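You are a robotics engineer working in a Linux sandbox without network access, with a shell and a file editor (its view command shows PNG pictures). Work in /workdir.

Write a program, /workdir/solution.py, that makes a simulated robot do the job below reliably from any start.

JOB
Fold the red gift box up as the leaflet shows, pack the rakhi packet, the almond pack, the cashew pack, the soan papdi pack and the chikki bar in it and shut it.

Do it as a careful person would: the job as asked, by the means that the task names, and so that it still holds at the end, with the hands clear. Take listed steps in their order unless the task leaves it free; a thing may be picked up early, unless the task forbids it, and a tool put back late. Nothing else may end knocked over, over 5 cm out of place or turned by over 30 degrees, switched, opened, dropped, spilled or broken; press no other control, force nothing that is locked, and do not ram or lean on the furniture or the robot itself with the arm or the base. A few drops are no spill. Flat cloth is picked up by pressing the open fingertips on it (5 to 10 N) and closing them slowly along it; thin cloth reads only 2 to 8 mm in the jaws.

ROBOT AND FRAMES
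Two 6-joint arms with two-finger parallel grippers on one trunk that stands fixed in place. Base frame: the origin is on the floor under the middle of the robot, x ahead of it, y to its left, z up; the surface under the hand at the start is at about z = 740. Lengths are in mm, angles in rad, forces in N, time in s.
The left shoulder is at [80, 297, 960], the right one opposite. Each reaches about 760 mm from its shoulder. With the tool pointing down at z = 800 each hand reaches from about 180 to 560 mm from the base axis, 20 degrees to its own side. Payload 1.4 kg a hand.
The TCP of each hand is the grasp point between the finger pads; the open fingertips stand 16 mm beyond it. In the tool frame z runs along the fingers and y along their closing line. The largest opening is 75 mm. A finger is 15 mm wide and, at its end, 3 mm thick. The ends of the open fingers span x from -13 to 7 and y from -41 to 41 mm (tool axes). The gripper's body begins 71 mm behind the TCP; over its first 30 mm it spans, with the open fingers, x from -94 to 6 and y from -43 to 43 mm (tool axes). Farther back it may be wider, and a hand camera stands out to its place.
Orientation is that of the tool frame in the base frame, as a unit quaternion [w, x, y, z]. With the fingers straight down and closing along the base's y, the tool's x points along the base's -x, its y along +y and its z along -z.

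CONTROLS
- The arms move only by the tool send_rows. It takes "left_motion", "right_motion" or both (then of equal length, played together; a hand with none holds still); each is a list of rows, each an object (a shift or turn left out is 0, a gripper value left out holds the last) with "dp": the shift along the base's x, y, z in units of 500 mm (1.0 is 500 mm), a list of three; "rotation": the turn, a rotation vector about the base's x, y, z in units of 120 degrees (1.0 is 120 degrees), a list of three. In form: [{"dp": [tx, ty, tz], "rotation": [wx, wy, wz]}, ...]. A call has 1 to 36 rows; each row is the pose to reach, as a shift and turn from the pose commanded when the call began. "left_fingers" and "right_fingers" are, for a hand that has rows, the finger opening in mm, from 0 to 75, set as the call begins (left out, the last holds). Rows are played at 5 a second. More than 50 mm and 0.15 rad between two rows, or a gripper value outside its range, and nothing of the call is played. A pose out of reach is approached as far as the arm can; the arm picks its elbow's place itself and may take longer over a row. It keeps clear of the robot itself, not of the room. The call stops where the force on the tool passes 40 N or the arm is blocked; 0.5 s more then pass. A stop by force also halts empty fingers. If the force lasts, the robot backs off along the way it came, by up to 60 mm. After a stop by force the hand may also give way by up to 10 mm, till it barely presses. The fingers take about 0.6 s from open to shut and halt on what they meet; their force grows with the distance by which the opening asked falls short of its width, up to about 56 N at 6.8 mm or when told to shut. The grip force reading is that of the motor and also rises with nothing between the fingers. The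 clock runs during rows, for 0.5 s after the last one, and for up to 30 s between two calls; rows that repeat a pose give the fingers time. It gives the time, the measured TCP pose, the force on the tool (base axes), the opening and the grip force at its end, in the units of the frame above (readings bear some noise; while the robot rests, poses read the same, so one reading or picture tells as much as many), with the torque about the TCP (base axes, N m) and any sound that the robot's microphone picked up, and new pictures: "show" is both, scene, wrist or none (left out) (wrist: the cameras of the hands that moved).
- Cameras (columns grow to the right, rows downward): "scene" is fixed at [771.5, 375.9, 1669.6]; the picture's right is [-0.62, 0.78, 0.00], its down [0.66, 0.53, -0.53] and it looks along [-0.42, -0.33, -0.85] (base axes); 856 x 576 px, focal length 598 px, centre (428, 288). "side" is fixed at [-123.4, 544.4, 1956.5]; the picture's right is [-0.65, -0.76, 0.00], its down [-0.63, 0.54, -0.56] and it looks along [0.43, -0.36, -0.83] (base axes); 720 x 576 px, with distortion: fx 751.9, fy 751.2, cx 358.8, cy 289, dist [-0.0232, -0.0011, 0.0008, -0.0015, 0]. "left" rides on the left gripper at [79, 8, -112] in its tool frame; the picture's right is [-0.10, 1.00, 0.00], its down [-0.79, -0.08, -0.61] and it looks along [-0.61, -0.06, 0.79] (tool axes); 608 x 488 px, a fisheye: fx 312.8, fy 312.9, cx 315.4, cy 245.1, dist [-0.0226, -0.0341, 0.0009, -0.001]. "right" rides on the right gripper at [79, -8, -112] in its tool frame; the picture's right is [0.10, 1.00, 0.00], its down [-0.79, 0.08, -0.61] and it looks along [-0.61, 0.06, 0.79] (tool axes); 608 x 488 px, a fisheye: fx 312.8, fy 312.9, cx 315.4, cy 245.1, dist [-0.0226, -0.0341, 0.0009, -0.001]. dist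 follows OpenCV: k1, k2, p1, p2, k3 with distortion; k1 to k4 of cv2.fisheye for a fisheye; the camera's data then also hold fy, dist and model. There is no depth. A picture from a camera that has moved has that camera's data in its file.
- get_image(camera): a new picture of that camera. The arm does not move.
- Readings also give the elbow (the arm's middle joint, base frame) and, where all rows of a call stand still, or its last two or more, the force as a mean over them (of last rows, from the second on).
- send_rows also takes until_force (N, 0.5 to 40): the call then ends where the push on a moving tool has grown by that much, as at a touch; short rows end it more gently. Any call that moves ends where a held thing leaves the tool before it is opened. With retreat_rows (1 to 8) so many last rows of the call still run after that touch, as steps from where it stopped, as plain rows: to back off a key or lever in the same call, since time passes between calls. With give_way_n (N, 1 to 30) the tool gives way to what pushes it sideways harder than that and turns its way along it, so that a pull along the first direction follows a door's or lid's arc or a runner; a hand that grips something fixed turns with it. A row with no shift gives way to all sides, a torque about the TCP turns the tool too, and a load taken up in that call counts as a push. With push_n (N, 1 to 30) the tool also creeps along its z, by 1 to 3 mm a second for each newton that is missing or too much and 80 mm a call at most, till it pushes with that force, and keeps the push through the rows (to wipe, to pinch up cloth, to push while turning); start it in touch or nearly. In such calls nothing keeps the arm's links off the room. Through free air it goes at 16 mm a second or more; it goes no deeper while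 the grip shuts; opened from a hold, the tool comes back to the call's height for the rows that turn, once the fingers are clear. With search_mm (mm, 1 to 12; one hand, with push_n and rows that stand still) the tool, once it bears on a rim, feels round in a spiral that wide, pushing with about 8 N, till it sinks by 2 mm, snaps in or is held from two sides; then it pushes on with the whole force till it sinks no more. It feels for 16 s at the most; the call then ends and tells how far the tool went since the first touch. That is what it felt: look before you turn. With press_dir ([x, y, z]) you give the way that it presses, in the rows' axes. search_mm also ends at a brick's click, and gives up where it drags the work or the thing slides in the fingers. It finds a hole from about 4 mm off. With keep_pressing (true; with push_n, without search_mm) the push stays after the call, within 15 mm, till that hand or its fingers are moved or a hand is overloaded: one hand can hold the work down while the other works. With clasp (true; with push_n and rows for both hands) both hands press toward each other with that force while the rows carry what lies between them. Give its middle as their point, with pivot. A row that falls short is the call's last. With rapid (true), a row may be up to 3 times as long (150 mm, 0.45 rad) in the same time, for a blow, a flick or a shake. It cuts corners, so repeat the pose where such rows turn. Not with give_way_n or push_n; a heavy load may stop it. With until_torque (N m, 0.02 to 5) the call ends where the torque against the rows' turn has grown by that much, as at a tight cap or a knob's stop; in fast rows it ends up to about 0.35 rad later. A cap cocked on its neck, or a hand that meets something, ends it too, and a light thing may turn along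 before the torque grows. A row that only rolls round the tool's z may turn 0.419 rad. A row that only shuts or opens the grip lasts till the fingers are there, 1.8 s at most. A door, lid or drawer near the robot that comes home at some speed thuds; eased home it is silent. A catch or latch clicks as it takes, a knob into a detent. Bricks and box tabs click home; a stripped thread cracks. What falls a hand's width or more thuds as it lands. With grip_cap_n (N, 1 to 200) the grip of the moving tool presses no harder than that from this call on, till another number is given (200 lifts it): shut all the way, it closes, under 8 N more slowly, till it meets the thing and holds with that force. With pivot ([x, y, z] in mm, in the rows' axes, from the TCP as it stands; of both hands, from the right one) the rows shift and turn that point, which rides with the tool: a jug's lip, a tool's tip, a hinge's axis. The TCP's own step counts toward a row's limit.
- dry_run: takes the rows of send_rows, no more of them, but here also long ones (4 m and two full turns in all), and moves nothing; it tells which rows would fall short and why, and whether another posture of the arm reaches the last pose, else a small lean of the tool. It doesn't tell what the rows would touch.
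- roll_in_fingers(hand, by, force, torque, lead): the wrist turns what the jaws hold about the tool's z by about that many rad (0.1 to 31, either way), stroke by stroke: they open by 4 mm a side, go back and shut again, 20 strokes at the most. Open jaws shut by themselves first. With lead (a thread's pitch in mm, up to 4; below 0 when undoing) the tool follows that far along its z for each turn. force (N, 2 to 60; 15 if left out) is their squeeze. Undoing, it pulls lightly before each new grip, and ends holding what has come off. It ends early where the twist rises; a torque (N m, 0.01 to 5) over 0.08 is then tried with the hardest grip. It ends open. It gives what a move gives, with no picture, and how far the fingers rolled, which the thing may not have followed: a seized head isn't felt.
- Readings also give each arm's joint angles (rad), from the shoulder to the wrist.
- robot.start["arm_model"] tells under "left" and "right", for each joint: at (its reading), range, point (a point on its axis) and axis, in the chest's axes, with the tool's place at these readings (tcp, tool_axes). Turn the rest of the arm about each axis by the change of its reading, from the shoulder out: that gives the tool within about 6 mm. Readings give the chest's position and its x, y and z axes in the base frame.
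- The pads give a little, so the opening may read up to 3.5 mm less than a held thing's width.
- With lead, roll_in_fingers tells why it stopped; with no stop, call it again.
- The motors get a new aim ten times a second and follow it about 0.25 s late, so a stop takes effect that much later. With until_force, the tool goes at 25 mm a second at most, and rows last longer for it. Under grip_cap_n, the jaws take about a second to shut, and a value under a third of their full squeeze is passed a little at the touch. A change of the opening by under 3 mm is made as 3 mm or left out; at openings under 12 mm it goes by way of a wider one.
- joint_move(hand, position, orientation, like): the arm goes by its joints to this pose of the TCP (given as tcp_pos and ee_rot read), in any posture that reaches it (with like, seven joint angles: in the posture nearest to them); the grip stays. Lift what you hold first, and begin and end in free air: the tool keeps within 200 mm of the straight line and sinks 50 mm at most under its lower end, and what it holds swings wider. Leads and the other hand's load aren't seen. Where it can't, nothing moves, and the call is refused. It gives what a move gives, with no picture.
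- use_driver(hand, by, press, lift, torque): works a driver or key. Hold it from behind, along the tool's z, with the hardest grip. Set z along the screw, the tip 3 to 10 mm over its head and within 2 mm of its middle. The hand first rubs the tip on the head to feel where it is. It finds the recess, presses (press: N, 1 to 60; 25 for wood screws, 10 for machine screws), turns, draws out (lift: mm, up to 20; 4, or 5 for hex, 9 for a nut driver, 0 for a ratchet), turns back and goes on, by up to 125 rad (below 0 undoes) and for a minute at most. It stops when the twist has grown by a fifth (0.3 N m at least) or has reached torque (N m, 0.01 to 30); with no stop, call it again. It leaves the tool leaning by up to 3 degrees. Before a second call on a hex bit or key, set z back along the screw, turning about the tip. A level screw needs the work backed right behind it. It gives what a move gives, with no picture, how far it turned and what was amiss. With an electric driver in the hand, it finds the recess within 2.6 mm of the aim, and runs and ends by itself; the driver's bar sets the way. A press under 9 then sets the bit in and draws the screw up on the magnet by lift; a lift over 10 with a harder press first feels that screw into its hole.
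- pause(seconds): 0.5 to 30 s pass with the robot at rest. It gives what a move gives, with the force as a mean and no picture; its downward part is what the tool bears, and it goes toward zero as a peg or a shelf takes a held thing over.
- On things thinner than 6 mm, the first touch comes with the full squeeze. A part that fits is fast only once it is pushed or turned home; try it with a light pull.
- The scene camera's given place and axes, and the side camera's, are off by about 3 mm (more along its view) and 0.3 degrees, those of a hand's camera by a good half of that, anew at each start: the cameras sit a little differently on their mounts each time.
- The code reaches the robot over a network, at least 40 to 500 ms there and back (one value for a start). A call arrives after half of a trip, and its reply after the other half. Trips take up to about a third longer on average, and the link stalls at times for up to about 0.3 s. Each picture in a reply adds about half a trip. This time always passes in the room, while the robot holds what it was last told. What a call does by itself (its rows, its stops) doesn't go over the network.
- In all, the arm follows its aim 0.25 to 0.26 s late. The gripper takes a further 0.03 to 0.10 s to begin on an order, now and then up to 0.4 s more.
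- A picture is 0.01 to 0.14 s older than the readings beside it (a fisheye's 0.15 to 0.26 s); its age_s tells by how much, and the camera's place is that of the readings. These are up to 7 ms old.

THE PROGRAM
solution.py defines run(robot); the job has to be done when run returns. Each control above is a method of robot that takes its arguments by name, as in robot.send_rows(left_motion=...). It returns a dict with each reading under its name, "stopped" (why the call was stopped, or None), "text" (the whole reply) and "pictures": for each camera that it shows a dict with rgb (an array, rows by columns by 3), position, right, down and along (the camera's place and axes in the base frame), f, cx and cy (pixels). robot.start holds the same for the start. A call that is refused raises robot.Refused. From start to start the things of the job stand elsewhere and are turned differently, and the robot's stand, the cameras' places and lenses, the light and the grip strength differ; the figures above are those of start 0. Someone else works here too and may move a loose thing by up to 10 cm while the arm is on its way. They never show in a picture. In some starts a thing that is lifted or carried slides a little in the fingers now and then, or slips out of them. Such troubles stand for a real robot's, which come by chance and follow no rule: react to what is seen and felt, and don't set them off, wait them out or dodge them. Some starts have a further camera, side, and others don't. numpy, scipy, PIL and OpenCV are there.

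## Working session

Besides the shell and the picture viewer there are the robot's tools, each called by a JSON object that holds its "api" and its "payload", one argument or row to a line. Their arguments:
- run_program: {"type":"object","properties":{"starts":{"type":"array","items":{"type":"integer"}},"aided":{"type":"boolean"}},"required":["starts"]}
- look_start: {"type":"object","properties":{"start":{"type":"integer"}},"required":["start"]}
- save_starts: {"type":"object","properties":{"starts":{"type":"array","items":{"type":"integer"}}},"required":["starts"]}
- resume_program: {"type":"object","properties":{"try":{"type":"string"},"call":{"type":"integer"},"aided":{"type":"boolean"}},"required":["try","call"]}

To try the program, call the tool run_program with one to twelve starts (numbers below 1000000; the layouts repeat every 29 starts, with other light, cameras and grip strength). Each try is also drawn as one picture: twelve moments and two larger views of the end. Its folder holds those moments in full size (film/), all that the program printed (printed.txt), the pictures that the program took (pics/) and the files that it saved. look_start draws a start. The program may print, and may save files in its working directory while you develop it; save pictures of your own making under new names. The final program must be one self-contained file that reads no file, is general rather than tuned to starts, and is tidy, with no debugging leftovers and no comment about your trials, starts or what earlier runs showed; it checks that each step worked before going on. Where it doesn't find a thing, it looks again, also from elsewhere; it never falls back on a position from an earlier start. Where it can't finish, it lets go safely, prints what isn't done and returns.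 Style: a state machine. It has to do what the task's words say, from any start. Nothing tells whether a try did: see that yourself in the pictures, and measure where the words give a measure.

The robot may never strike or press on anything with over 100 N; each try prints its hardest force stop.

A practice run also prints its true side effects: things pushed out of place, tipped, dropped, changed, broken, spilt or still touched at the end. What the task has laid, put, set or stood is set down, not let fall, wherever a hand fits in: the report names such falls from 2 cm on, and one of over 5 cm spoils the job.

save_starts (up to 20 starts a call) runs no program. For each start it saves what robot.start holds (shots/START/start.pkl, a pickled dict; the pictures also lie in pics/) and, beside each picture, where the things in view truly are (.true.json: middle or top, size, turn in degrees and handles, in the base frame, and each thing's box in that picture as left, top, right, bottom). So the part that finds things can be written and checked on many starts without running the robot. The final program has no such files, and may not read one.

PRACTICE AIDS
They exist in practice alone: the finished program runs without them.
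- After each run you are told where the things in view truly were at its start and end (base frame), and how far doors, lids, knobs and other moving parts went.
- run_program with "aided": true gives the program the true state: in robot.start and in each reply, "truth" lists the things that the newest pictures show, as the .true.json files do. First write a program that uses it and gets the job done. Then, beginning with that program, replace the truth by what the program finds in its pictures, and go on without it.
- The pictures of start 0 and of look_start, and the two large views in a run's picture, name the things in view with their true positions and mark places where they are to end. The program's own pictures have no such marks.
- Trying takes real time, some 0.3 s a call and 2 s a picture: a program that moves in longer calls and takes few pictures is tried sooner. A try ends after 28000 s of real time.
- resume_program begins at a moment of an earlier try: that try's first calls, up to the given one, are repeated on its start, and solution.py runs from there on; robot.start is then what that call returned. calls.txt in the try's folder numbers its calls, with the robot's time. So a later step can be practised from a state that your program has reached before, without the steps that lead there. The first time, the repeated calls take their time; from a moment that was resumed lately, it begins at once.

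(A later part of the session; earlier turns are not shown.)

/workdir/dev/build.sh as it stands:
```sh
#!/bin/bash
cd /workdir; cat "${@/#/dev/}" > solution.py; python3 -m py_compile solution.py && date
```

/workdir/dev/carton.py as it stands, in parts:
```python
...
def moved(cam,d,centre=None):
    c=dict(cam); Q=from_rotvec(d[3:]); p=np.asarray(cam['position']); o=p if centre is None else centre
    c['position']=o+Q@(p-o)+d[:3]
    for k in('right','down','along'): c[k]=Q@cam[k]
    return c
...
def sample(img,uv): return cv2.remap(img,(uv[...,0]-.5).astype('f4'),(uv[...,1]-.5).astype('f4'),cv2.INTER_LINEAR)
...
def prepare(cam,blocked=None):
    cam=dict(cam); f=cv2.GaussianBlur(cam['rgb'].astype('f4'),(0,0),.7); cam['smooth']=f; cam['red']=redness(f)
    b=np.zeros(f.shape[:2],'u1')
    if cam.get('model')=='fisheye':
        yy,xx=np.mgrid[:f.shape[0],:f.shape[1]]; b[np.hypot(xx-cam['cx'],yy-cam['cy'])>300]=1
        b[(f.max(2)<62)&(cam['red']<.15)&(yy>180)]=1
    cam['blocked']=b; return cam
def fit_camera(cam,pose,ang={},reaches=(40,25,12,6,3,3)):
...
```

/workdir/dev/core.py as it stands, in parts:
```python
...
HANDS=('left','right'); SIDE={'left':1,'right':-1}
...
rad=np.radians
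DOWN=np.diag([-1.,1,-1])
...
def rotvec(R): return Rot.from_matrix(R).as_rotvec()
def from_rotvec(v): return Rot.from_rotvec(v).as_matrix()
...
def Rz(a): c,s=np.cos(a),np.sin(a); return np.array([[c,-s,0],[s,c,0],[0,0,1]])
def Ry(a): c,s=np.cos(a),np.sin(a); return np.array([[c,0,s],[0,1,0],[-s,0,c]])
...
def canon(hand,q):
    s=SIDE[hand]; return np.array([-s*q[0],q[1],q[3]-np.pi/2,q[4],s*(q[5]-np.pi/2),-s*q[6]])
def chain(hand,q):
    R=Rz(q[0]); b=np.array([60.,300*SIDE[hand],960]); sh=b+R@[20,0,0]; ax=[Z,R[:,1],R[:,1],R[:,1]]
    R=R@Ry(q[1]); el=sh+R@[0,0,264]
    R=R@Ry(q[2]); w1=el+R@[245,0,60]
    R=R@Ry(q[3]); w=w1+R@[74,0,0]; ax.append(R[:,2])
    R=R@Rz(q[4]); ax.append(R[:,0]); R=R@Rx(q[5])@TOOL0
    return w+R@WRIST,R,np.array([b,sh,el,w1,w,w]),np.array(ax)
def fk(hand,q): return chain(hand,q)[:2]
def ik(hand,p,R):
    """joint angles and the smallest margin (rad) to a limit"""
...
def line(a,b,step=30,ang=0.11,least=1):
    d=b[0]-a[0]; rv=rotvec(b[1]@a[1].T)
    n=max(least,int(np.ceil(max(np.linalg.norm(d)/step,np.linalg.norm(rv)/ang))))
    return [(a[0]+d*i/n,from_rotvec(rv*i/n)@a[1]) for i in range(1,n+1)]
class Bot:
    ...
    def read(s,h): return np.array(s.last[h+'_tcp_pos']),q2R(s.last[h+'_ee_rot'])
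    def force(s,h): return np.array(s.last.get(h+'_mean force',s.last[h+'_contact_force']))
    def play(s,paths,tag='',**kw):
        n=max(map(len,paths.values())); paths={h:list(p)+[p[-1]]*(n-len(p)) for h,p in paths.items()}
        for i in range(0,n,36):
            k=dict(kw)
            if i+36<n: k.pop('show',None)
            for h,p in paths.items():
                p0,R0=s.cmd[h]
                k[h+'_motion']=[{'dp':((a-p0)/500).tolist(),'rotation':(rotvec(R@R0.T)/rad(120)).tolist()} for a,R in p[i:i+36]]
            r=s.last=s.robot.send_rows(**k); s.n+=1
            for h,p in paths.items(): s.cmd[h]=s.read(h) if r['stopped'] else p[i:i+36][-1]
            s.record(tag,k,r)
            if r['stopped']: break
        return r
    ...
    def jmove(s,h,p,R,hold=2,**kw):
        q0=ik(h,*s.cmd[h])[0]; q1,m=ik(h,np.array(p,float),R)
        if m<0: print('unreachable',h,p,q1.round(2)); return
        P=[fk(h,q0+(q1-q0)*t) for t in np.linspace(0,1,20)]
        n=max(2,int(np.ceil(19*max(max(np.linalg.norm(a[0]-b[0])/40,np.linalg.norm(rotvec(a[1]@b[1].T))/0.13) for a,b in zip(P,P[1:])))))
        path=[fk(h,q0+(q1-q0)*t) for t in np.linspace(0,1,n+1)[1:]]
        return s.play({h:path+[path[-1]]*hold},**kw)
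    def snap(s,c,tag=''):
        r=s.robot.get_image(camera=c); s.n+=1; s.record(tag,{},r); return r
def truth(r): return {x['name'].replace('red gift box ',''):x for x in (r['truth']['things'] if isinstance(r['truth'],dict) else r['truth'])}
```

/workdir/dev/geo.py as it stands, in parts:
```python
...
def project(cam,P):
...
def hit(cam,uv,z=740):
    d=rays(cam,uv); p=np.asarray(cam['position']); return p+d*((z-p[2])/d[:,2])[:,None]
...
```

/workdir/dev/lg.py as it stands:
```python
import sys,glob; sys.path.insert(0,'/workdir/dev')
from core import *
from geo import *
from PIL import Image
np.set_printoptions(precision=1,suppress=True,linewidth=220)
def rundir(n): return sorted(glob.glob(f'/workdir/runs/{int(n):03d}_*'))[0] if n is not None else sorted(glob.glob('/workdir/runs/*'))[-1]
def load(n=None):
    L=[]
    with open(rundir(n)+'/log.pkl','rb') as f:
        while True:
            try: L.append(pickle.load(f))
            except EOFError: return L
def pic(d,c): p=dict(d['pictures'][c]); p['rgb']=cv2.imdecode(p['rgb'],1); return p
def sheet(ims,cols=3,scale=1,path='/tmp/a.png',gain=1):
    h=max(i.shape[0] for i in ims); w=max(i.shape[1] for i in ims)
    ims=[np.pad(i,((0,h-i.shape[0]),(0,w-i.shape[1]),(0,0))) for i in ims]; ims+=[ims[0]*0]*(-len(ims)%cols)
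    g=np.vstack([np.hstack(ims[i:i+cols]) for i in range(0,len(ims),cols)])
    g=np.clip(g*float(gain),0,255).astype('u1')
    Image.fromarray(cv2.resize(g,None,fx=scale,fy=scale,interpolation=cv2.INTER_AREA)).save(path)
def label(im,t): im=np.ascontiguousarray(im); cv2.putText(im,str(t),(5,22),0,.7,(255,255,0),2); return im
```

```bash
cd /workdir/dev; python3 - <<'E'
from lg import *
L=load()
ims=[label(pic(d,'left')['rgb'][::-1,::-1][200:488,120:480],d['n']) for d in L if d['tag']=='hand']
ims=[np.clip(255*(i/255.)**.6,0,255).astype('u1') for i in ims]
sheet(ims[:6],3,1.5)
E
```

```text
(no output)
```

View /tmp/a.png

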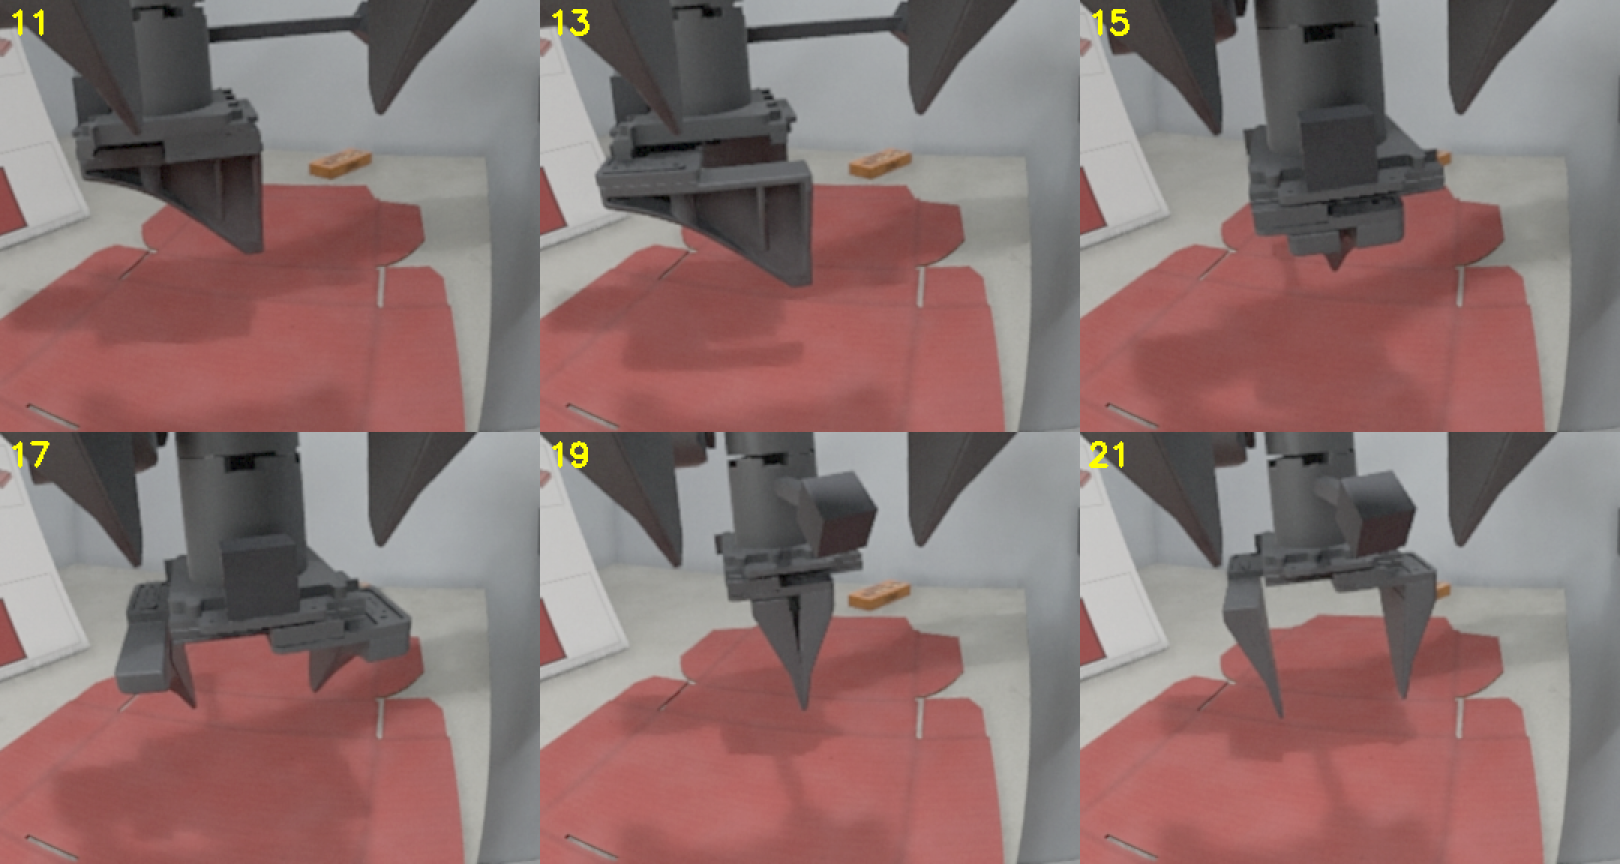

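```bash
cd /workdir/dev; cat > a3.py <<'E'
from lg import *
from carton import *
L=load(5); D={d['n']:d for d in L}
off={'left':rad([0.35,0.98,-0.22,2.12,-0.79,1.09]),'right':rad([-0.01,0.37,0.87,1.21,-2.24,-3.3])}
ims=[]
for n,plane in((11,'y'),(19,'x'),(21,'x')):
    d=D[n]; r=D[n-1]; cam=prepare(pic(d,'left')); e=fit_camera(cam,np.array([408,62,rad(-170)]))[0]; cam=moved(cam,e)
    p,R=fk('right',canon('right',r['right_joint angles'])+off['right'])
    a=np.arange(-110,110,1/3) if plane=='y' else np.arange(-80,80,1/3); z=np.arange(-150,30,1/3); A,Zz=np.meshgrid(a,z)
    P=np.c_[A.ravel(),0*A.ravel(),Zz.ravel()] if plane=='y' else np.c_[0*A.ravel()+5,A.ravel(),Zz.ravel()]
    im=sample(cam['rgb'],project(cam,P@R.T+p).reshape(*A.shape,2)); im=np.clip(255*(im/255.)**.6,0,255).astype('u1')
    for v in range(-100,101,20):
        u=int((v-a[0])*3); cv2.line(im,(u,0),(u,540),(0,255,255) if v==0 else (90,140,140)); cv2.putText(im,str(v),(u+2,12),0,.4,(255,255,0))
    for v in range(-140,30,20):
        u=int((v+150)*3); cv2.line(im,(0,u),(700,u),(0,255,255) if v==0 else (90,140,140)); cv2.putText(im,str(v),(2,u-2),0,.4,(255,255,0))
    print(R.T@(cam['position']-p))
    ims.append(im)
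Image.fromarray(np.hstack(ims)).save('/tmp/a.png')
E
python3 a3.py
```

```text
[ -34.7  264.2 -139.7]
[ 257.6   38.9 -154. ]
[ 257.7   38.1 -153.5]
```

View /tmp/a.png

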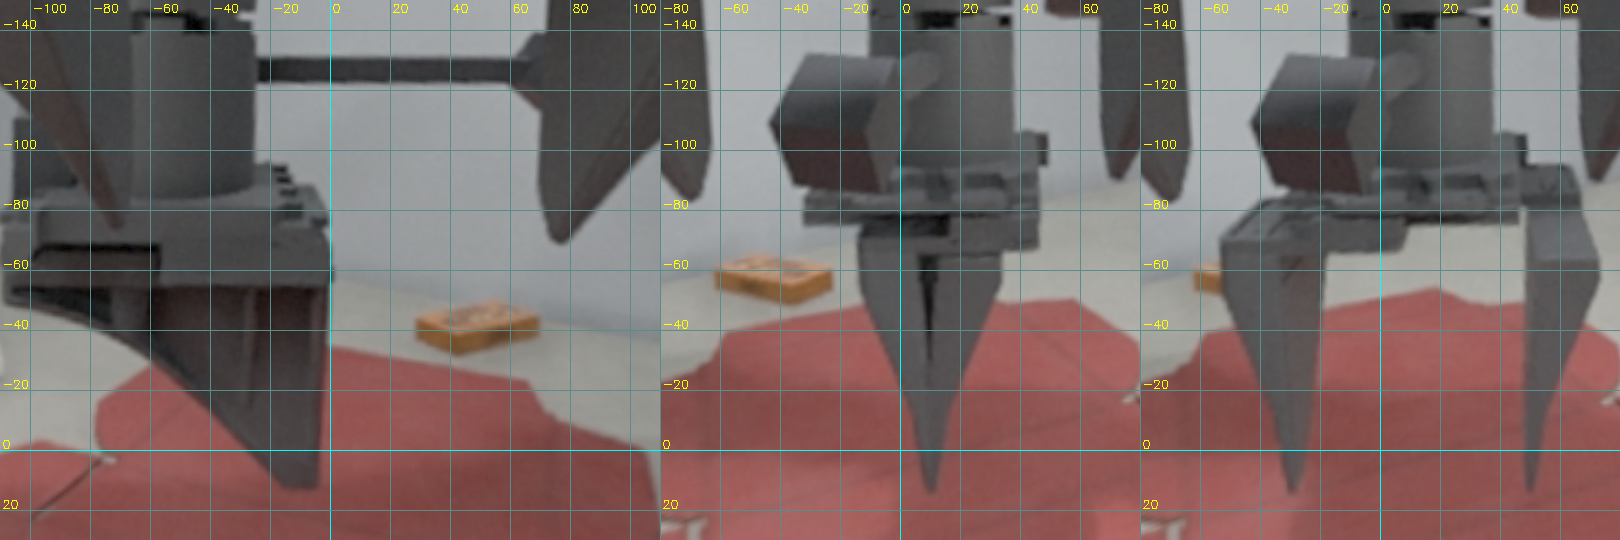

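```bash
cd /workdir/dev; cat > a4.py <<'E'
from lg import *
from carton import *
off={'left':rad([0.35,0.98,-0.22,2.12,-0.79,1.09]),'right':rad([-0.01,0.37,0.87,1.21,-2.24,-3.3])}
for run in(4,5):
  L=load(run); r=L[0]
  for d in L[:12]:
    if 'time_s' in d: r=d
    for h in HANDS:
        if h not in d['pictures']: continue
        cam=prepare(pic(d,h)); e,sd,res,_=fit_camera(cam,np.array([408,62,rad(-170)]))
        q=canon(h,r[h+'_joint angles']); p0,R0=fk(h,q); p1,R1=fk(h,q+off[h])
        tip=cam['position']+e[:3]+from_rotvec(e[3:])@(p0-cam['position'])
        print(run,d['n'],h,'seen',tip-p0,np.degrees(e[3:]),'model',p1-p0,np.degrees(rotvec(R1@R0.T)),len(res),np.median(abs(res)).round(2),sd[:3])
E
python3 a4.py
```

```text
4 0 left seen [ 3.8 -1.5  1. ] [-1.8  1.5 -1.4] model [-7.3 -1.7 -1.5] [-1.4  2.6 -0.7] 339 0.1 [0.9 0.5 1. ]
4 0 right seen [-3.7  2.4 -2.4] [-1.5  1.8  3.3] model [-10.3  -6.9  -2.8] [-1.5  3.   3.4] 259 0.09 [1.  0.7 1. ]
4 5 left seen [ 2.4  6.8 -1.4] [ 0.6  2.9 -1.1] model [-8.3  5.7 -4. ] [ 1.   3.4 -0.6] 151 0.07 [0.9 0.9 1.3]
4 7 left seen [ 0.9  4.4 -4.2] [ 0.7  1.7 -1.6] model [-7.2  5.2 -6.4] [ 0.5  2.4 -0.8] 191 0.11 [0.8 0.8 0.5]
4 9 left seen [ 2.2  8.  -4.9] [ 0.9  2.3 -1.6] model [-7.9  5.8 -6.1] [ 1.3  2.8 -0.9] 280 0.11 [0.4 0.4 0.4]
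4 11 left seen [-0.6  1.3 -5.6] [ 0.4  1.9 -1.9] model [-8.4  2.9 -9.9] [ 0.5  2.7 -1. ] 117 0.09 [1.7 1.7 1. ]
5 0 left seen [ 3.8 -1.5  1. ] [-1.8  1.5 -1.4] model [-7.3 -1.7 -1.5] [-1.4  2.6 -0.7] 339 0.1 [0.9 0.5 1. ]
5 0 right seen [-3.7  2.4 -2.4] [-1.5  1.8  3.3] model [-10.3  -6.9  -2.8] [-1.5  3.   3.4] 259 0.09 [1.  0.7 1. ]
5 2 right seen [ 4.6 -4.1 -3.7] [-3.1  0.1  3.3] model [ -2.9 -12.9  -4.4] [-3.2  0.8  3.3] 332 0.13 [0.5 0.4 0.3]
5 3 right seen [ 4.6 -3.9 -3.6] [-3.1  0.   3.3] model [ -2.9 -12.9  -4.3] [-3.2  0.9  3.3] 318 0.12 [0.6 0.4 0.4]
5 4 right seen [ 4.4 -4.  -3.6] [-3.1  0.   3.3] model [ -2.9 -12.9  -4.4] [-3.2  0.8  3.3] 337 0.12 [0.6 0.4 0.4]
5 5 right seen [ 4.5 -3.9 -3.6] [-3.1  0.   3.3] model [ -2.9 -12.9  -4.3] [-3.2  0.9  3.3] 340 0.11 [0.6 0.4 0.3]
5 6 left seen [ 3.8 -1.3  0.8] [-1.8  1.5 -1.4] model [-7.3 -1.7 -1.5] [-1.4  2.6 -0.7] 339 0.1 [0.9 0.5 1. ]
5 7 left seen [ 3.7 -1.3  0.8] [-1.8  1.5 -1.4] model [-7.3 -1.7 -1.5] [-1.4  2.6 -0.7] 393 0.09 [0.9 0.5 0.9]
5 11 left seen [ 1.9  5.8 -8.1] [ 0.9  1.5 -1.7] model [-5.7  3.2 -7.9] [ 1.1  2.1 -0.9] 237 0.1 [0.7 0.9 0.6]
```

```bash
cd /workdir/dev; cat > a5.py <<'E'
from lg import *
from carton import *
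np.set_printoptions(precision=2,suppress=True,linewidth=220)
def grav(h,q):
    p,R,pts,ax=chain(h,q)
    ms=[(1.5,(pts[1]+pts[2])/2,1),(1.0,(pts[2]+pts[3])/2,2),(.45,(pts[3]+pts[4])/2,3),(.4,pts[4]+R@[0,0,20],4),(.7,pts[4]+R@[5,0,90],5)]
    return np.array([sum(np.cross((c-pts[j])/1e3,[0,0,-9.81*m])@ax[j] for m,c,k in ms if k>=j) for j in range(6)])
def skew(v): return np.array([[0,-v[2],v[1]],[v[2],0,-v[0]],[-v[1],v[0],0]])
data={h:[] for h in HANDS}
for run,ns in((4,range(0,53)),(5,(2,11))):
  L=load(run); r=L[0]
  for d in L:
    if 'time_s' in d: r=d
    if d['n'] not in ns: continue
    for h in HANDS:
        if h not in d['pictures']: continue
        cam=prepare(pic(d,h)); e,sd,res,(P,t,n)=fit_camera(cam,np.array([408,62,rad(-170)]))
        q=canon(h,r[h+'_joint angles']); p0,R0=fk(h,q)
        tip=cam['position']+e[:3]+from_rotvec(e[3:])@(p0-cam['position'])
        fr=np.r_[r[h+'_contact_force'],r[h+'_ft_torque']]
        data[h].append((q,np.r_[tip-p0,e[3:]],ik(h,*r['cmd'][h])[0]-q))
def feats(h,q,lag,mode):
    p,R,pts,ax=chain(h,q); J=np.array([np.r_[np.cross(a,p-o),a] for a,o in zip(ax,pts)]).T
    F=[];S=[]
    if 'o' in mode: F.append(J); S+=[.04]*6
    if 'T' in mode: F.append(np.r_[np.eye(3),np.zeros((3,3))]); S+=[10]*3
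    if 'B' in mode: F.append(np.r_[-skew(p-pts[0]),np.eye(3)]); S+=[.02]*3
    if 't' in mode: F.append(np.r_[R,np.zeros((3,3))]); S+=[5]*3
    if 'r' in mode: F.append(np.r_[np.zeros((3,3)),R]); S+=[.02]*3
    if 'g' in mode: F.append(J*grav(h,q)); S+=[.01]*6
    if 's' in mode: F.append(J*(q-[0,.5,0,.8,0,0])); S+=[.02]*6
    if 'l' in mode: F.append(J*np.tanh(lag/.003)); S+=[.005]*6
    if 'L' in mode: F.append(np.array([np.r_[(pts[i+1]-pts[i]),0,0,0] for i in(1,2,3)]).T); S+=[.02]*3
    return np.hstack(F)*S,np.array(S)
w=np.r_[[1/.8]*3,[1/rad(.15)]*3]
for mode in('o','oT','oB','otr','og','os','oL','oTB','oTl','oTg','oTs','oTtr','oTBtr','oTBgl','oTBgslL'):
  for h in HANDS:
    A=[feats(h,q,l,mode)[0]*w[:,None] for q,_,l in data[h]]; y=[e*w for _,e,_ in data[h]]; S=feats(h,*data[h][0][::2],mode)[1]
    E=[]
    for i in range(len(A)):
        a=np.vstack(A[:i]+A[i+1:]); x=np.linalg.solve(a.T@a+np.eye(a.shape[1]),a.T@np.concatenate(y[:i]+y[i+1:])); E.append((y[i]-A[i]@x)/w)
    r=np.sqrt(np.mean(np.square(E),0)); x=x*S
    print(mode,h[0],r[:3],np.degrees(r[3:]),np.where(S<1,np.degrees(x),x).round(1) if len(x)<20 else '')
E
python3 a5.py
```

```text
o l [2.85 3.39 2.46] [0.38 0.4  0.28] [ 0.8  1.8 -2.   2.3 -0.8  2.1]
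o r [2.96 3.76 2.49] [0.34 0.24 0.22] [ 0.3  1.9 -1.9  1.9 -2.4 -3.2]
oT l [1.12 1.35 1.54] [0.33 0.22 0.2 ] [-0.2  0.4  0.4  1.4 -0.7  1.2 10.8  3.2  1.2]
oT r [1.24 2.12 0.89] [0.24 0.29 0.23] [-0.1 -0.2  1.2  1.  -2.4 -3.6  7.4  9.3 -1. ]
oB l [2.84 3.29 2.38] [0.4  0.4  0.25] [ 0.7  2.6 -2.   2.3 -1.2  2.1  0.  -0.9  0.2]
oB r [2.99 3.2  2.82] [0.21 0.19 0.17] [ 0.2  2.7 -1.9  1.9 -1.7 -3.1 -0.2 -1.1  0. ]
otr l [2.86 3.86 2.8 ] [0.37 0.38 0.28] [ 0.7  1.5 -2.   2.6 -1.   1.6 -2.3  1.   2.4 -0.1 -0.1  0.4]
otr r [3.09 3.25 1.54] [0.32 0.27 0.23] [ 0.2  1.1 -1.4  2.3 -2.3 -2.5 -2.9  2.1  3.7  0.1 -0.1 -0.7]
og l [1.96 3.65 2.16] [0.5  0.3  0.24] [ 0.9  1.9 -1.3  2.2 -0.9  2.2  0.  -0.  -0.2  0.9 -0.4  0.1]
og r [2.85 3.84 1.84] [0.34 0.32 0.23] [ 0.3  2.7 -2.4  1.9 -2.4 -3.2  0.  -0.1  0.1  0.3  0.3  0.2]
os l [1.84 2.45 2.11] [0.49 0.37 0.36] [ 0.2  1.9 -2.1  2.5 -0.8  2.  -1.2 -0.2 -0.2 -0.7  0.1 -0.2]
os r [2.37 2.7  1.79] [0.36 0.33 0.46] [ 1.   2.  -2.   2.  -2.4 -3.1 -1.1 -0.5  0.1 -0.2 -0.3 -0.1]
oL l [2.21 3.42 1.77] [0.39 0.39 0.27] [ 0.8  1.3 -0.8  1.7 -0.8  2.1  0.   0.9 -2.2]
oL r [2.57 4.01 1.54] [0.31 0.25 0.22] [ 0.3  0.4 -0.3  1.9 -2.4 -3.2  0.2  1.5  1.6]
oTB l [1.19 1.23 1.11] [0.34 0.17 0.16] [-0.1  0.9  0.3  1.5 -1.3  1.1 11.   3.9  0.9  0.4 -0.7 -0. ]
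oTB r [1.24 1.88 1.15] [0.13 0.22 0.17] [-0.1  0.2  0.9  1.3 -1.8 -3.5  7.2  8.7 -2.2 -0.3 -0.7 -0. ]
oTl l [1.02 1.25 1.57] [0.35 0.25 0.19] [-0.1  0.7  0.2  1.3 -0.7  1.3  9.6  3.2  2.4 -0.2 -0.1 -0.1 -0.  -0.1 -0.1]
oTl r [1.37 2.02 1.03] [0.28 0.3  0.16] [-0.1 -0.3  1.   1.3 -2.4 -3.6  7.5  9.3 -2.2 -0.2 -0.  -0.1 -0.1 -0.1  0. ]
oTg l [0.78 1.34 1.46] [0.29 0.23 0.21] [-0.1 -0.5  0.6  1.6 -0.8  1.3 11.7  2.4 -0.7  0.   0.1 -0.   0.5  0.4  0.2]
oTg r [1.18 2.17 1.09] [0.26 0.2  0.24] [-0.2 -1.1  1.3  1.5 -2.4 -3.7  7.6  9.9 -4.1  0.   0.1 -0.1  0.5  0.2  0.2]
oTs l [0.83 1.27 1.54] [0.31 0.21 0.22] [-0.4  0.2  0.1  2.  -0.7  1.2 10.6  3.1 -1.  -0.6  0.2 -0.2 -0.5 -0.4 -0.1]
oTs r [1.34 1.97 1.02] [0.26 0.2  0.27] [-0.2 -0.7  1.1  1.6 -2.4 -3.7  7.6 10.2 -4.5 -0.1  0.1 -0.4 -0.7 -0.  -0.1]
oTtr l [1.35 1.34 1.45] [0.31 0.23 0.23] [-0.1  0.5  0.3  1.6 -0.8  1.  11.7  2.9  0.5  0.5  0.7 -0.6  0.  -0.2  0.2]
oTtr r [0.73 1.45 0.89] [0.26 0.29 0.25] [-0.  -0.5  0.9  1.7 -2.4 -2.8  6.8  9.  -5.6 -2.6 -0.6 -1.6  0.  -0.1 -0.7]
oTBtr l [1.43 1.2  0.98] [0.31 0.17 0.2 ] [-0.1  0.8  0.2  1.7 -1.4  0.9 11.6  3.4  0.5  0.4 -0.6 -0.   0.2  0.8 -0.3  0.1 -0.1  0.2]
oTBtr r [0.82 1.2  0.9 ] [0.14 0.23 0.18] [ 0.  -0.   0.7  1.9 -1.9 -2.7  6.6  8.5 -7.  -0.2 -0.7  0.  -2.5 -0.8 -1.6  0.  -0.1 -0.6]
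oTBgl l [0.72 1.04 0.97] [0.21 0.17 0.13] 
oTBgl r [1.33 1.71 1.2 ] [0.14 0.16 0.11] 
oTBgslL l [0.89 1.07 1.02] [0.21 0.2  0.15] 
oTBgslL r [1.53 1.66 1.09] [0.14 0.15 0.13] 
```

```bash
cd /workdir/dev; cat > a6.py <<'E'
from lg import *
from carton import *
xs=np.arange(900,100,-4.); ys=np.arange(650,-650,-4.); Yg,Xg=np.meshgrid(ys,xs); P=np.c_[Xg.ravel(),Yg.ravel(),np.full(Xg.size,740.)]
ims=[]
for s in range(29):
    D=pickle.load(open(f'../shots/{s}/start.pkl','rb'))['pictures']; out=np.zeros((*Xg.shape,3),'f4')
    for c in('scene','side'):
        im=sample(D[c]['rgb'],project(D[c],P).reshape(*Xg.shape,2)).astype('f4')
        im*=150/np.percentile(im.max(2),85); g=im.max(2); g=np.where(g>190,40,g); o=out.max(2); o=np.where(o>190,40,o)
        m=g>o+(0 if c=='scene' else 25); out[m]=im[m]
    out=np.clip(out,0,255).astype('u1')
    for x in(200,300,400,600): cv2.line(out,(0,int((900-x)/4)),(400,int((900-x)/4)),(0,160,160))
    for y in(300,-300): cv2.circle(out,(int((650-y)/4),210),int(536/4),(255,255,0))
    ims.append(label(out,s))
sheet(ims,5)
E
python3 a6.py
```

```text
(no output)
```

View /tmp/a.png

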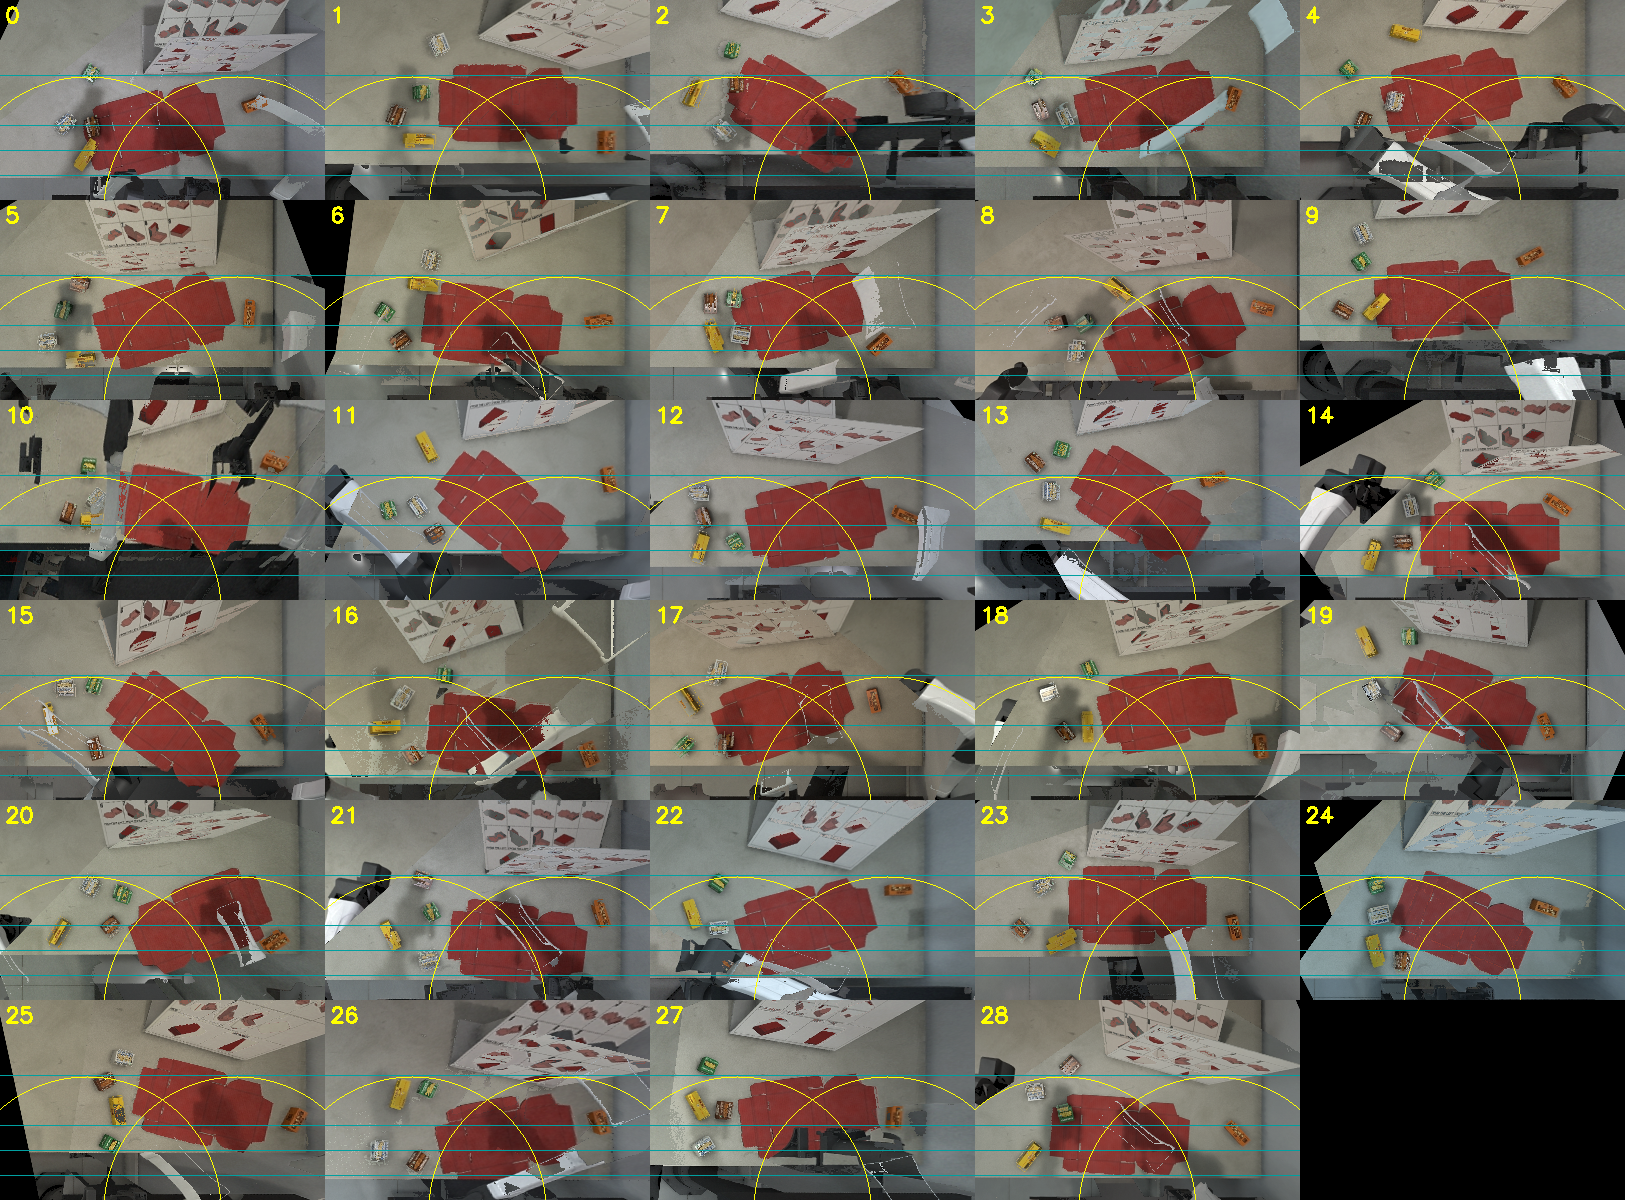

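```bash
cd /workdir/dev; cat >> a5.py <<'E'
mode='oTBtr'; out={}
for h in HANDS:
    a=np.vstack([feats(h,q,l,mode)[0]*w[:,None] for q,_,l in data[h]]); y=np.concatenate([e*w for _,e,_ in data[h]])
    S=feats(h,*data[h][0][::2],mode)[1]; k=np.r_[[1]*12,[(5/1.5)**2]*3,[(.02/.003)**2]*3]
    out[h]=np.linalg.solve(a.T@a+np.diag(k),a.T@y)*S; print(out[h])
pickle.dump(out,open('cal12.pkl','wb'))
E
python3 a5.py | tail -2; cat > x0.py <<'E'
CAL=pickle.load(open('/workdir/dev/cal12.pkl','rb'))
def skew(v): return np.array([[0,-v[2],v[1]],[v[2],0,-v[0]],[-v[1],v[0],0]])
def err(h,q):
    p,R,pts,ax=chain(h,q); J=np.array([np.r_[np.cross(a,p-o),a] for a,o in zip(ax,pts)]).T
    return np.hstack([J,np.r_[np.eye(3),np.zeros((3,3))],np.r_[-skew(p-pts[0]),np.eye(3)]])@CAL[h][:12]
def tocmd(h,p,R):
    a,A=p,R
    for _ in range(2):
        e=err(h,ik(h,a,A)[0]); a=p-e[:3]; A=from_rotvec(-e[3:])@R
    return a,A
def true(b,h):
    p,R=b.read(h); e=err(h,ik(h,p,R)[0]); return p+e[:3],from_rotvec(e[3:])@R
def wedge(u,tau,s):
    z=u*np.sin(tau)-Z*np.cos(tau); y=s*(u*np.cos(tau)+Z*np.sin(tau)); return np.c_[np.cross(y,z),y,z]
def at(p,R,loc): return np.asarray(p,float)-R@loc,R
def best(h,p,Rs): return max(Rs,key=lambda R:ik(h,p,R)[1])
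def path(b,h,poses,step=30,hold=1,**kw):
    out=[]; c=b.cmd[h]
    for q in poses: t=tocmd(h,*q); out+=line(c,t,step); c=t
    m=min(ik(h,*q)[1] for q in out)
    if m<0: print('LIMIT',h,kw.get('tag'),round(m,2))
    return b.play({h:out+[out[-1]]*hold},**kw)
def say(b,tag,h,loc,pose):
    r=b.last; t=truth(r); p,R=true(b,h); tip=Rz(-pose[2])@(p+R@loc-[pose[0],pose[1],740]); bx=t.get('red gift box')
    print(b.n,tag,'tip',tip.round(1),'F',(Rz(-pose[2])@b.force(h)).round(1),bx and (bx['centre'],bx['yaw']),{k:v['now'] for k,v in t.items() if abs(v.get('now',0))>1},r['stopped'] or '')
def boxpose(b):
    t=truth(b.last)['red gift box']; return np.array([*t['centre'][:2],rad(t['yaw'])])
def W(pose,p): return Rz(pose[2])@np.asarray(p,float)+[pose[0],pose[1],740]
TIP=np.array([1.,0,16])
E
cat > e3.py <<'E'
def run(robot):
    b=Bot(robot); pose=boxpose(b); B=Rz(pose[2])
    RL=Rz(rad(-40))@Ry(rad(-20))@DOWN
    b.jmove('left',*tocmd('left',*at(W(pose,(-20,-50,40)),RL,TIP)),left_fingers=0)
    path(b,'left',[at(W(pose,(-20,-50,-12)),RL,TIP)],step=8,hold=3); say(b,'hold','left',TIP,pose)
    u=B@[-1,0,0]; tau=rad(45); h='right'
    s=max((1,-1),key=lambda s:ik(h,W(pose,(150,40,40)),wedge(u,tau,s))[1]); R=wedge(u,tau,s); loc=np.array([1,-37.5*s,16]); print(s)
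    P=lambda x,z,R=R:at(W(pose,(x,40,z)),R,loc)
    b.jmove(h,*tocmd(h,*P(168,60)))
    path(b,h,[P(168,10)],step=10,hold=2,show='both'); say(b,'above',h,loc,pose)
    path(b,h,[P(168,-4)],step=3,hold=2); say(b,'down',h,loc,pose)
    for x in(158,150,142,134):
        path(b,h,[P(x,-4)],step=3,hold=2,show='wrist' if x in(150,134) else 'none'); b.last['truth']=b.snap('scene')['truth'] if x==134 else b.last['truth']; say(b,f'slide {x}',h,loc,pose)
    for a in(20,45,70,90,110):
        path(b,h,[P(101.5+36*np.cos(rad(a)),36*np.sin(rad(a)))],step=4,hold=2,show='both' if a in(45,110) else 'none'); say(b,f'arc {a}',h,loc,pose)
    path(b,h,[P(160,45)],step=8,hold=2,show='both'); say(b,'off',h,loc,pose)
    b.last=robot.pause(seconds=5); say(b,'wait',h,loc,pose)
E
./build.sh core.py x0.py e3.py
```

```text
[-0.    0.01  0.01  0.03 -0.02  0.02 12.18  3.54 -0.48  0.01 -0.01 -0.    0.42  0.41 -0.98  0.   -0.    0.  ]
[-0.    0.    0.01  0.03 -0.03 -0.06  6.48  8.43 -6.35 -0.   -0.01 -0.   -2.38 -0.31 -1.2   0.   -0.   -0.  ]
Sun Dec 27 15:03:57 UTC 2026
```

{"api": "run_program", "payload": {
  "starts": [12],
  "aided": true
}}

```text
start 12: the program ran to its end; ended at 39 s after 17 calls; force stops 0; side effects: gift is still touched; picture: runs/006_start12/film.png
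truly, at the start (base frame, mm): red gift box middle [408.0, 62.0, 742.0], turned -170.0 degrees; rakhi packet middle [321.0, 450.0, 748.0], turned -17.0 degrees; red gift box inside top [408.0, 61.0, 743.0], turned -170.0 degrees; almond pack middle [437.0, 437.0, 750.0], turned -163.0 degrees; cashew pack middle [535.0, 453.0, 750.0], turned -93.0 degrees; soan papdi pack middle [339.0, 312.0, 750.0], turned -61.0 degrees; chikki bar middle [442.0, -360.0, 748.0], turned -114.0 degrees; red gift box inner wall middle [377.0, 232.0, 742.0], turned to 0.0 degrees (shut 90.0, open 0.0); red gift box right lid wing middle [333.0, -180.0, 742.0], turned to 0.0 degrees (shut 90.0, open 0.0); red gift box lid flap middle [466.0, -257.0, 742.0], turned to -0.0 degrees (shut 90.0, open 0.0); red gift box wall top middle [382.0, 203.0, 742.0], turned to -0.0 degrees (shut 90.0, open 0.0); red gift box front wall middle [387.0, 174.0, 742.0], turned to -0.0 degrees (shut 90.0, open 0.0); red gift box right front ear middle [262.0, 150.0, 742.0], turned to -0.0 degrees (shut 90.0, open 0.0); red gift box lid middle [448.0, -155.0, 741.0], turned to 0.1 degrees (shut 90.0, open 0.0); red gift box left front ear middle [513.0, 196.0, 742.0], turned to -0.0 degrees (shut 90.0, open 0.0); red gift box right back ear middle [302.0, -72.0, 742.0], turned to -0.0 degrees (shut 90.0, open 0.0)
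truly, at the end (base frame, mm): red gift box middle [408.0, 62.0, 741.0], turned -170.0 degrees; rakhi packet middle [321.0, 450.0, 748.0], turned -17.0 degrees; red gift box inside top [408.0, 60.0, 743.0], turned -170.0 degrees; almond pack middle [437.0, 437.0, 750.0], turned -163.0 degrees; cashew pack middle [535.0, 453.0, 750.0], turned -93.0 degrees; soan papdi pack middle [339.0, 312.0, 750.0], turned -61.0 degrees; chikki bar middle [442.0, -360.0, 748.0], turned -114.0 degrees; red gift box front wall middle [388.0, 174.0, 741.0], turned to 0.0 degrees (shut 90.0, open 0.0); red gift box wall top middle [382.0, 203.0, 742.0], turned to 0.0 degrees (shut 90.0, open 0.0); red gift box left side middle [534.0, 85.0, 741.0], turned to 0.0 degrees (shut 90.0, open 0.0); red gift box inner wall middle [377.0, 232.0, 742.0], turned to 0.0 degrees (shut 90.0, open 0.0); red gift box left front ear middle [514.0, 196.0, 742.0], turned to 0.0 degrees (shut 90.0, open 0.0); red gift box right side middle [282.0, 39.0, 741.0], turned to 0.0 degrees (shut 90.0, open 0.0); red gift box right back ear middle [302.0, -72.0, 741.0], turned to 0.0 degrees (shut 90.0, open 0.0); red gift box right front ear middle [262.0, 150.0, 742.0], turned to 0.0 degrees (shut 90.0, open 0.0); red gift box back wall middle [428.0, -49.0, 742.0], turned to 0.1 degrees (shut 90.0, open 0.0)
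truly, parts that move: red gift box inner wall turns from 90 (shut) to 0 (open) degrees: 0 at the start, 0 to 0 on the way, 0 at the end; red gift box right lid wing turns from 90 (shut) to 0 (open) degrees: 0 at the start, 0 to 0 on the way, 0 at the end; red gift box lid flap turns from 90 (shut) to 0 (open) degrees: -0 at the start, -0 to -0 on the way, -0 at the end; red gift box wall top turns from 90 (shut) to 0 (open) degrees: -0 at the start, -0 to -0 on the way, 0 at the end; red gift box front wall turns from 90 (shut) to 0 (open) degrees: -0 at the start, -0 to -0 on the way, 0 at the end; red gift box right front ear turns from 90 (shut) to 0 (open) degrees: -0 at the start, -0 to -0 on the way, 0 at the end; red gift box lid turns from 90 (shut) to 0 (open) degrees: 0.1 at the start, 0.1 to 0.1 on the way, 0.1 at the end; red gift box left front ear turns from 90 (shut) to 0 (open) degrees: -0 at the start, -0 to -0 on the way, 0 at the end
2 hold tip [-24.3 -48.5   2.2] F [ 1.6 -1.7  8.2] ([408.0, 62.0, 741.0], -170.0) {} 
-1
4 above tip [160.1  45.7  63.6] F [-0.2 -0.3  2.3] ([408.0, 62.0, 741.0], -170.0) {} 
5 down tip [160.2  45.7  63.6] F [ 0.4 -0.5  1.2] ([408.0, 62.0, 741.0], -170.0) {} 
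6 slide 158 tip [151.2  47.8  63.1] F [1.2 0.6 0.9] ([408.0, 62.0, 741.0], -170.0) {} 
7 slide 150 tip [144.8  51.7  62.1] F [1.4 1.7 0.7] ([408.0, 62.0, 741.0], -170.0) {} 
8 slide 142 tip [135.5  51.3  62.6] F [1.5 1.8 0.6] ([408.0, 62.0, 741.0], -170.0) {} 
10 slide 134 tip [128.3  49.8  62.9] F [1.5 2.  0.5] ([408.0, 62.0, 741.0], -170.0) {} 
11 arc 20 tip [129.   51.7  72.3] F [ 0.  -0.2 -1.3] ([408.0, 62.0, 741.0], -170.0) {} 
12 arc 45 tip [121.3  51.   84.5] F [ 0.3 -0.2 -1.9] ([408.0, 62.0, 741.0], -170.0) {} 
13 arc 70 tip [107.4  50.6  94. ] F [ 1.   0.7 -0.9] ([408.0, 62.0, 741.0], -170.0) {} 
14 arc 90 tip [ 94.8  49.1 101.6] F [ 1.6  1.8 -0.5] ([408.0, 62.0, 741.0], -170.0) {} 
15 arc 110 tip [ 83.8  51.  100.8] F [2.  2.2 0.4] ([408.0, 62.0, 741.0], -170.0) {} 
16 off tip [150.6  47.4 106.4] F [-0.9 -1.9 -0.6] ([408.0, 62.0, 741.0], -170.0) {} 
16 wait tip [150.8  47.5 106.2] F [-1.  -1.6 -0.4] ([408.0, 62.0, 741.0], -170.0) {}
```

```bash
cd /workdir/dev; python3 - <<'E'
from lg import *
L=load(); D={d['n']:d for d in L}
for n in(3,4,5): print([l for l in D[n]['text'].split('\n') if not l.startswith(('left_','right_','chest','time'))],D[n]['cmd']['right'][0],D[n]['right_tcp_pos'])
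sheet([pic(D[4],'scene')['rgb'][:400,250:750],pic(D[4],'right')['rgb']],2,gain=1.3)
E
```

```text
["right hand out of reach, approached as far as the arm can: row 16 (row 16: the arm would meet the robot's body; short by 14.0 mm and 0.052 rad)", "right joints allow a turn about the tool's z of: [2.618, 0.0]"] [253.4   1.7 841.8] [264.3, -3.6, 846.0]
["right hand out of reach, approached as far as the arm can: row 1 (row 1: the arm would meet the robot's body; short by 8.0 mm and 0.0 rad)", "right joints allow a turn about the tool's z of: [1.222, 0.0]"] [252.8   2.3 791.3] [263.9, -3.5, 845.0]
["right hand out of reach, approached as far as the arm can: row 2 (row 2: the arm would meet the robot's body; short by 5.0 mm and 0.0 rad)", "right joints allow a turn about the tool's z of: [1.222, 0.0]"] [252.7   2.4 777.2] [263.8, -3.6, 845.0]
```

View /tmp/a.png

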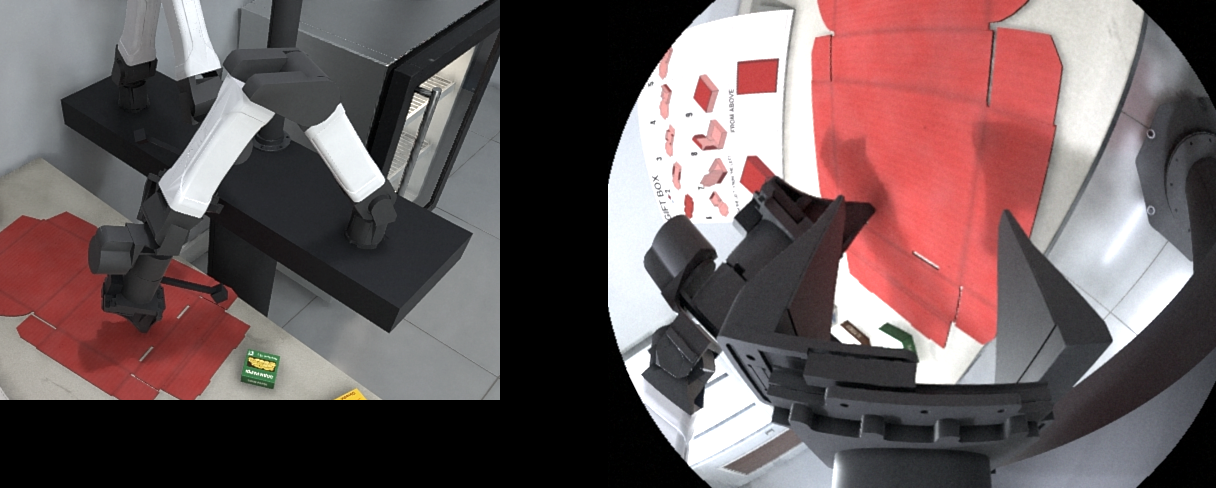

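```bash
cd /workdir/dev; python3 - <<'E'
from lg import *
d=pickle.load(open('../shots/0/start.pkl','rb'))['pictures']
for z in(880,893,905): print(z,hit(d['scene'],[(307,90),(768,230),(701,323),(372,38)],z))
print(hit(d['side'],[(288,549),(720,234)],893))
print(project(d['scene'],np.array([[150,380,893],[150,380,850.],[60,300,893],[0,0,893]])))
s=open('core.py').read()
s=s.replace("for h,p in paths.items(): s.cmd[h]=s.read(h) if r['stopped'] else p[i:i+36][-1]",
"""short=[l for l in r['text'].split('\\n') if 'out of reach' in l]
            if short: print(s.n,tag,short[0][:200])
            for h,p in paths.items(): s.cmd[h]=s.read(h) if r['stopped'] or any(l.startswith(h) for l in short) else p[i:i+36][-1]""")
open('core.py','w').write(s)
E
cat > e3.py <<'E'
def fold(b,pose,h,hinge,d,L,tau,angs,rad_=.68):
    B=Rz(pose[2]); d=np.array([*d,0.]); hinge=np.array([*hinge,0.]); u=-B@d
    s=max((1,-1),key=lambda s:ik(h,*at(W(pose,hinge+d*L),wedge(u,tau,s),TIP))[1]); R=wedge(u,tau,s); loc=np.array([1,-37.5*s,16]); print('s',s)
    P=lambda x,z,R=R:at(W(pose,hinge+d*x+Z*z),R,loc)
    b.jmove(h,*tocmd(h,*P(L+14,60)))
    path(b,h,[P(L+14,10)],step=10,hold=2,show='both'); say(b,'above',h,loc,pose)
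    path(b,h,[P(L+14,-4)],step=3,hold=2); say(b,'down',h,loc,pose)
    for x in(4,-4,-12,-20):
        path(b,h,[P(L+x,-4)],step=3,hold=2,show='wrist' if x in(-4,-20) else 'none'); say(b,f'slide {x}',h,loc,pose)
    for a in angs:
        path(b,h,[P(L*rad_*np.cos(rad(a)),L*rad_*np.sin(rad(a)))],step=4,hold=2,show='both' if a in(45,110) else 'none'); say(b,f'arc {a}',h,loc,pose)
    path(b,h,[P(L+10,45)],step=8,hold=2,show='both'); say(b,'off',h,loc,pose)
    b.last=b.robot.pause(seconds=5); say(b,'wait',h,loc,pose)
    path(b,h,[P(L+10,100)],step=20)
def run(robot):
    b=Bot(robot); pose=boxpose(b); B=Rz(pose[2])
    RL=Rz(rad(-50))@Ry(rad(-30))@DOWN
    b.jmove('left',*tocmd('left',*at(W(pose,(0,200,40)),RL,TIP)),left_fingers=0)
    path(b,'left',[at(W(pose,(0,200,-12)),RL,TIP)],step=8,hold=3); say(b,'hold','left',TIP,pose)
    fold(b,pose,'right',(97.2,245),(1,0),45,rad(45),(20,45,70,90,110))
    fold(b,pose,'right',(20,302.7),(0,1),45,rad(60),(20,45,70,90,110))
E
./build.sh core.py x0.py e3.py
```

```text
880 [[ 172.6 -403.9  880. ]
 [ -55.6  438.6  880. ]
 [ 177.5  427.6  880. ]
 [ -29.7 -412.   880. ]]
893 [[ 182.5 -391.1  893. ]
 [ -41.9  437.5  893. ]
 [ 187.3  426.7  893. ]
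 [ -16.5 -399.   893. ]]
905 [[ 191.6 -379.2  905. ]
 [ -29.4  436.6  905. ]
 [ 196.3  425.9  905. ]
 [  -4.3 -387.   905. ]]
[[ 154.3  437.   893. ]
 [  90.8 -494.5  893. ]]
[[683.  289.6]
 [673.3 303.9]
 [662.3 227.2]
 [528.8 126.6]]
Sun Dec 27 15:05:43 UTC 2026
```

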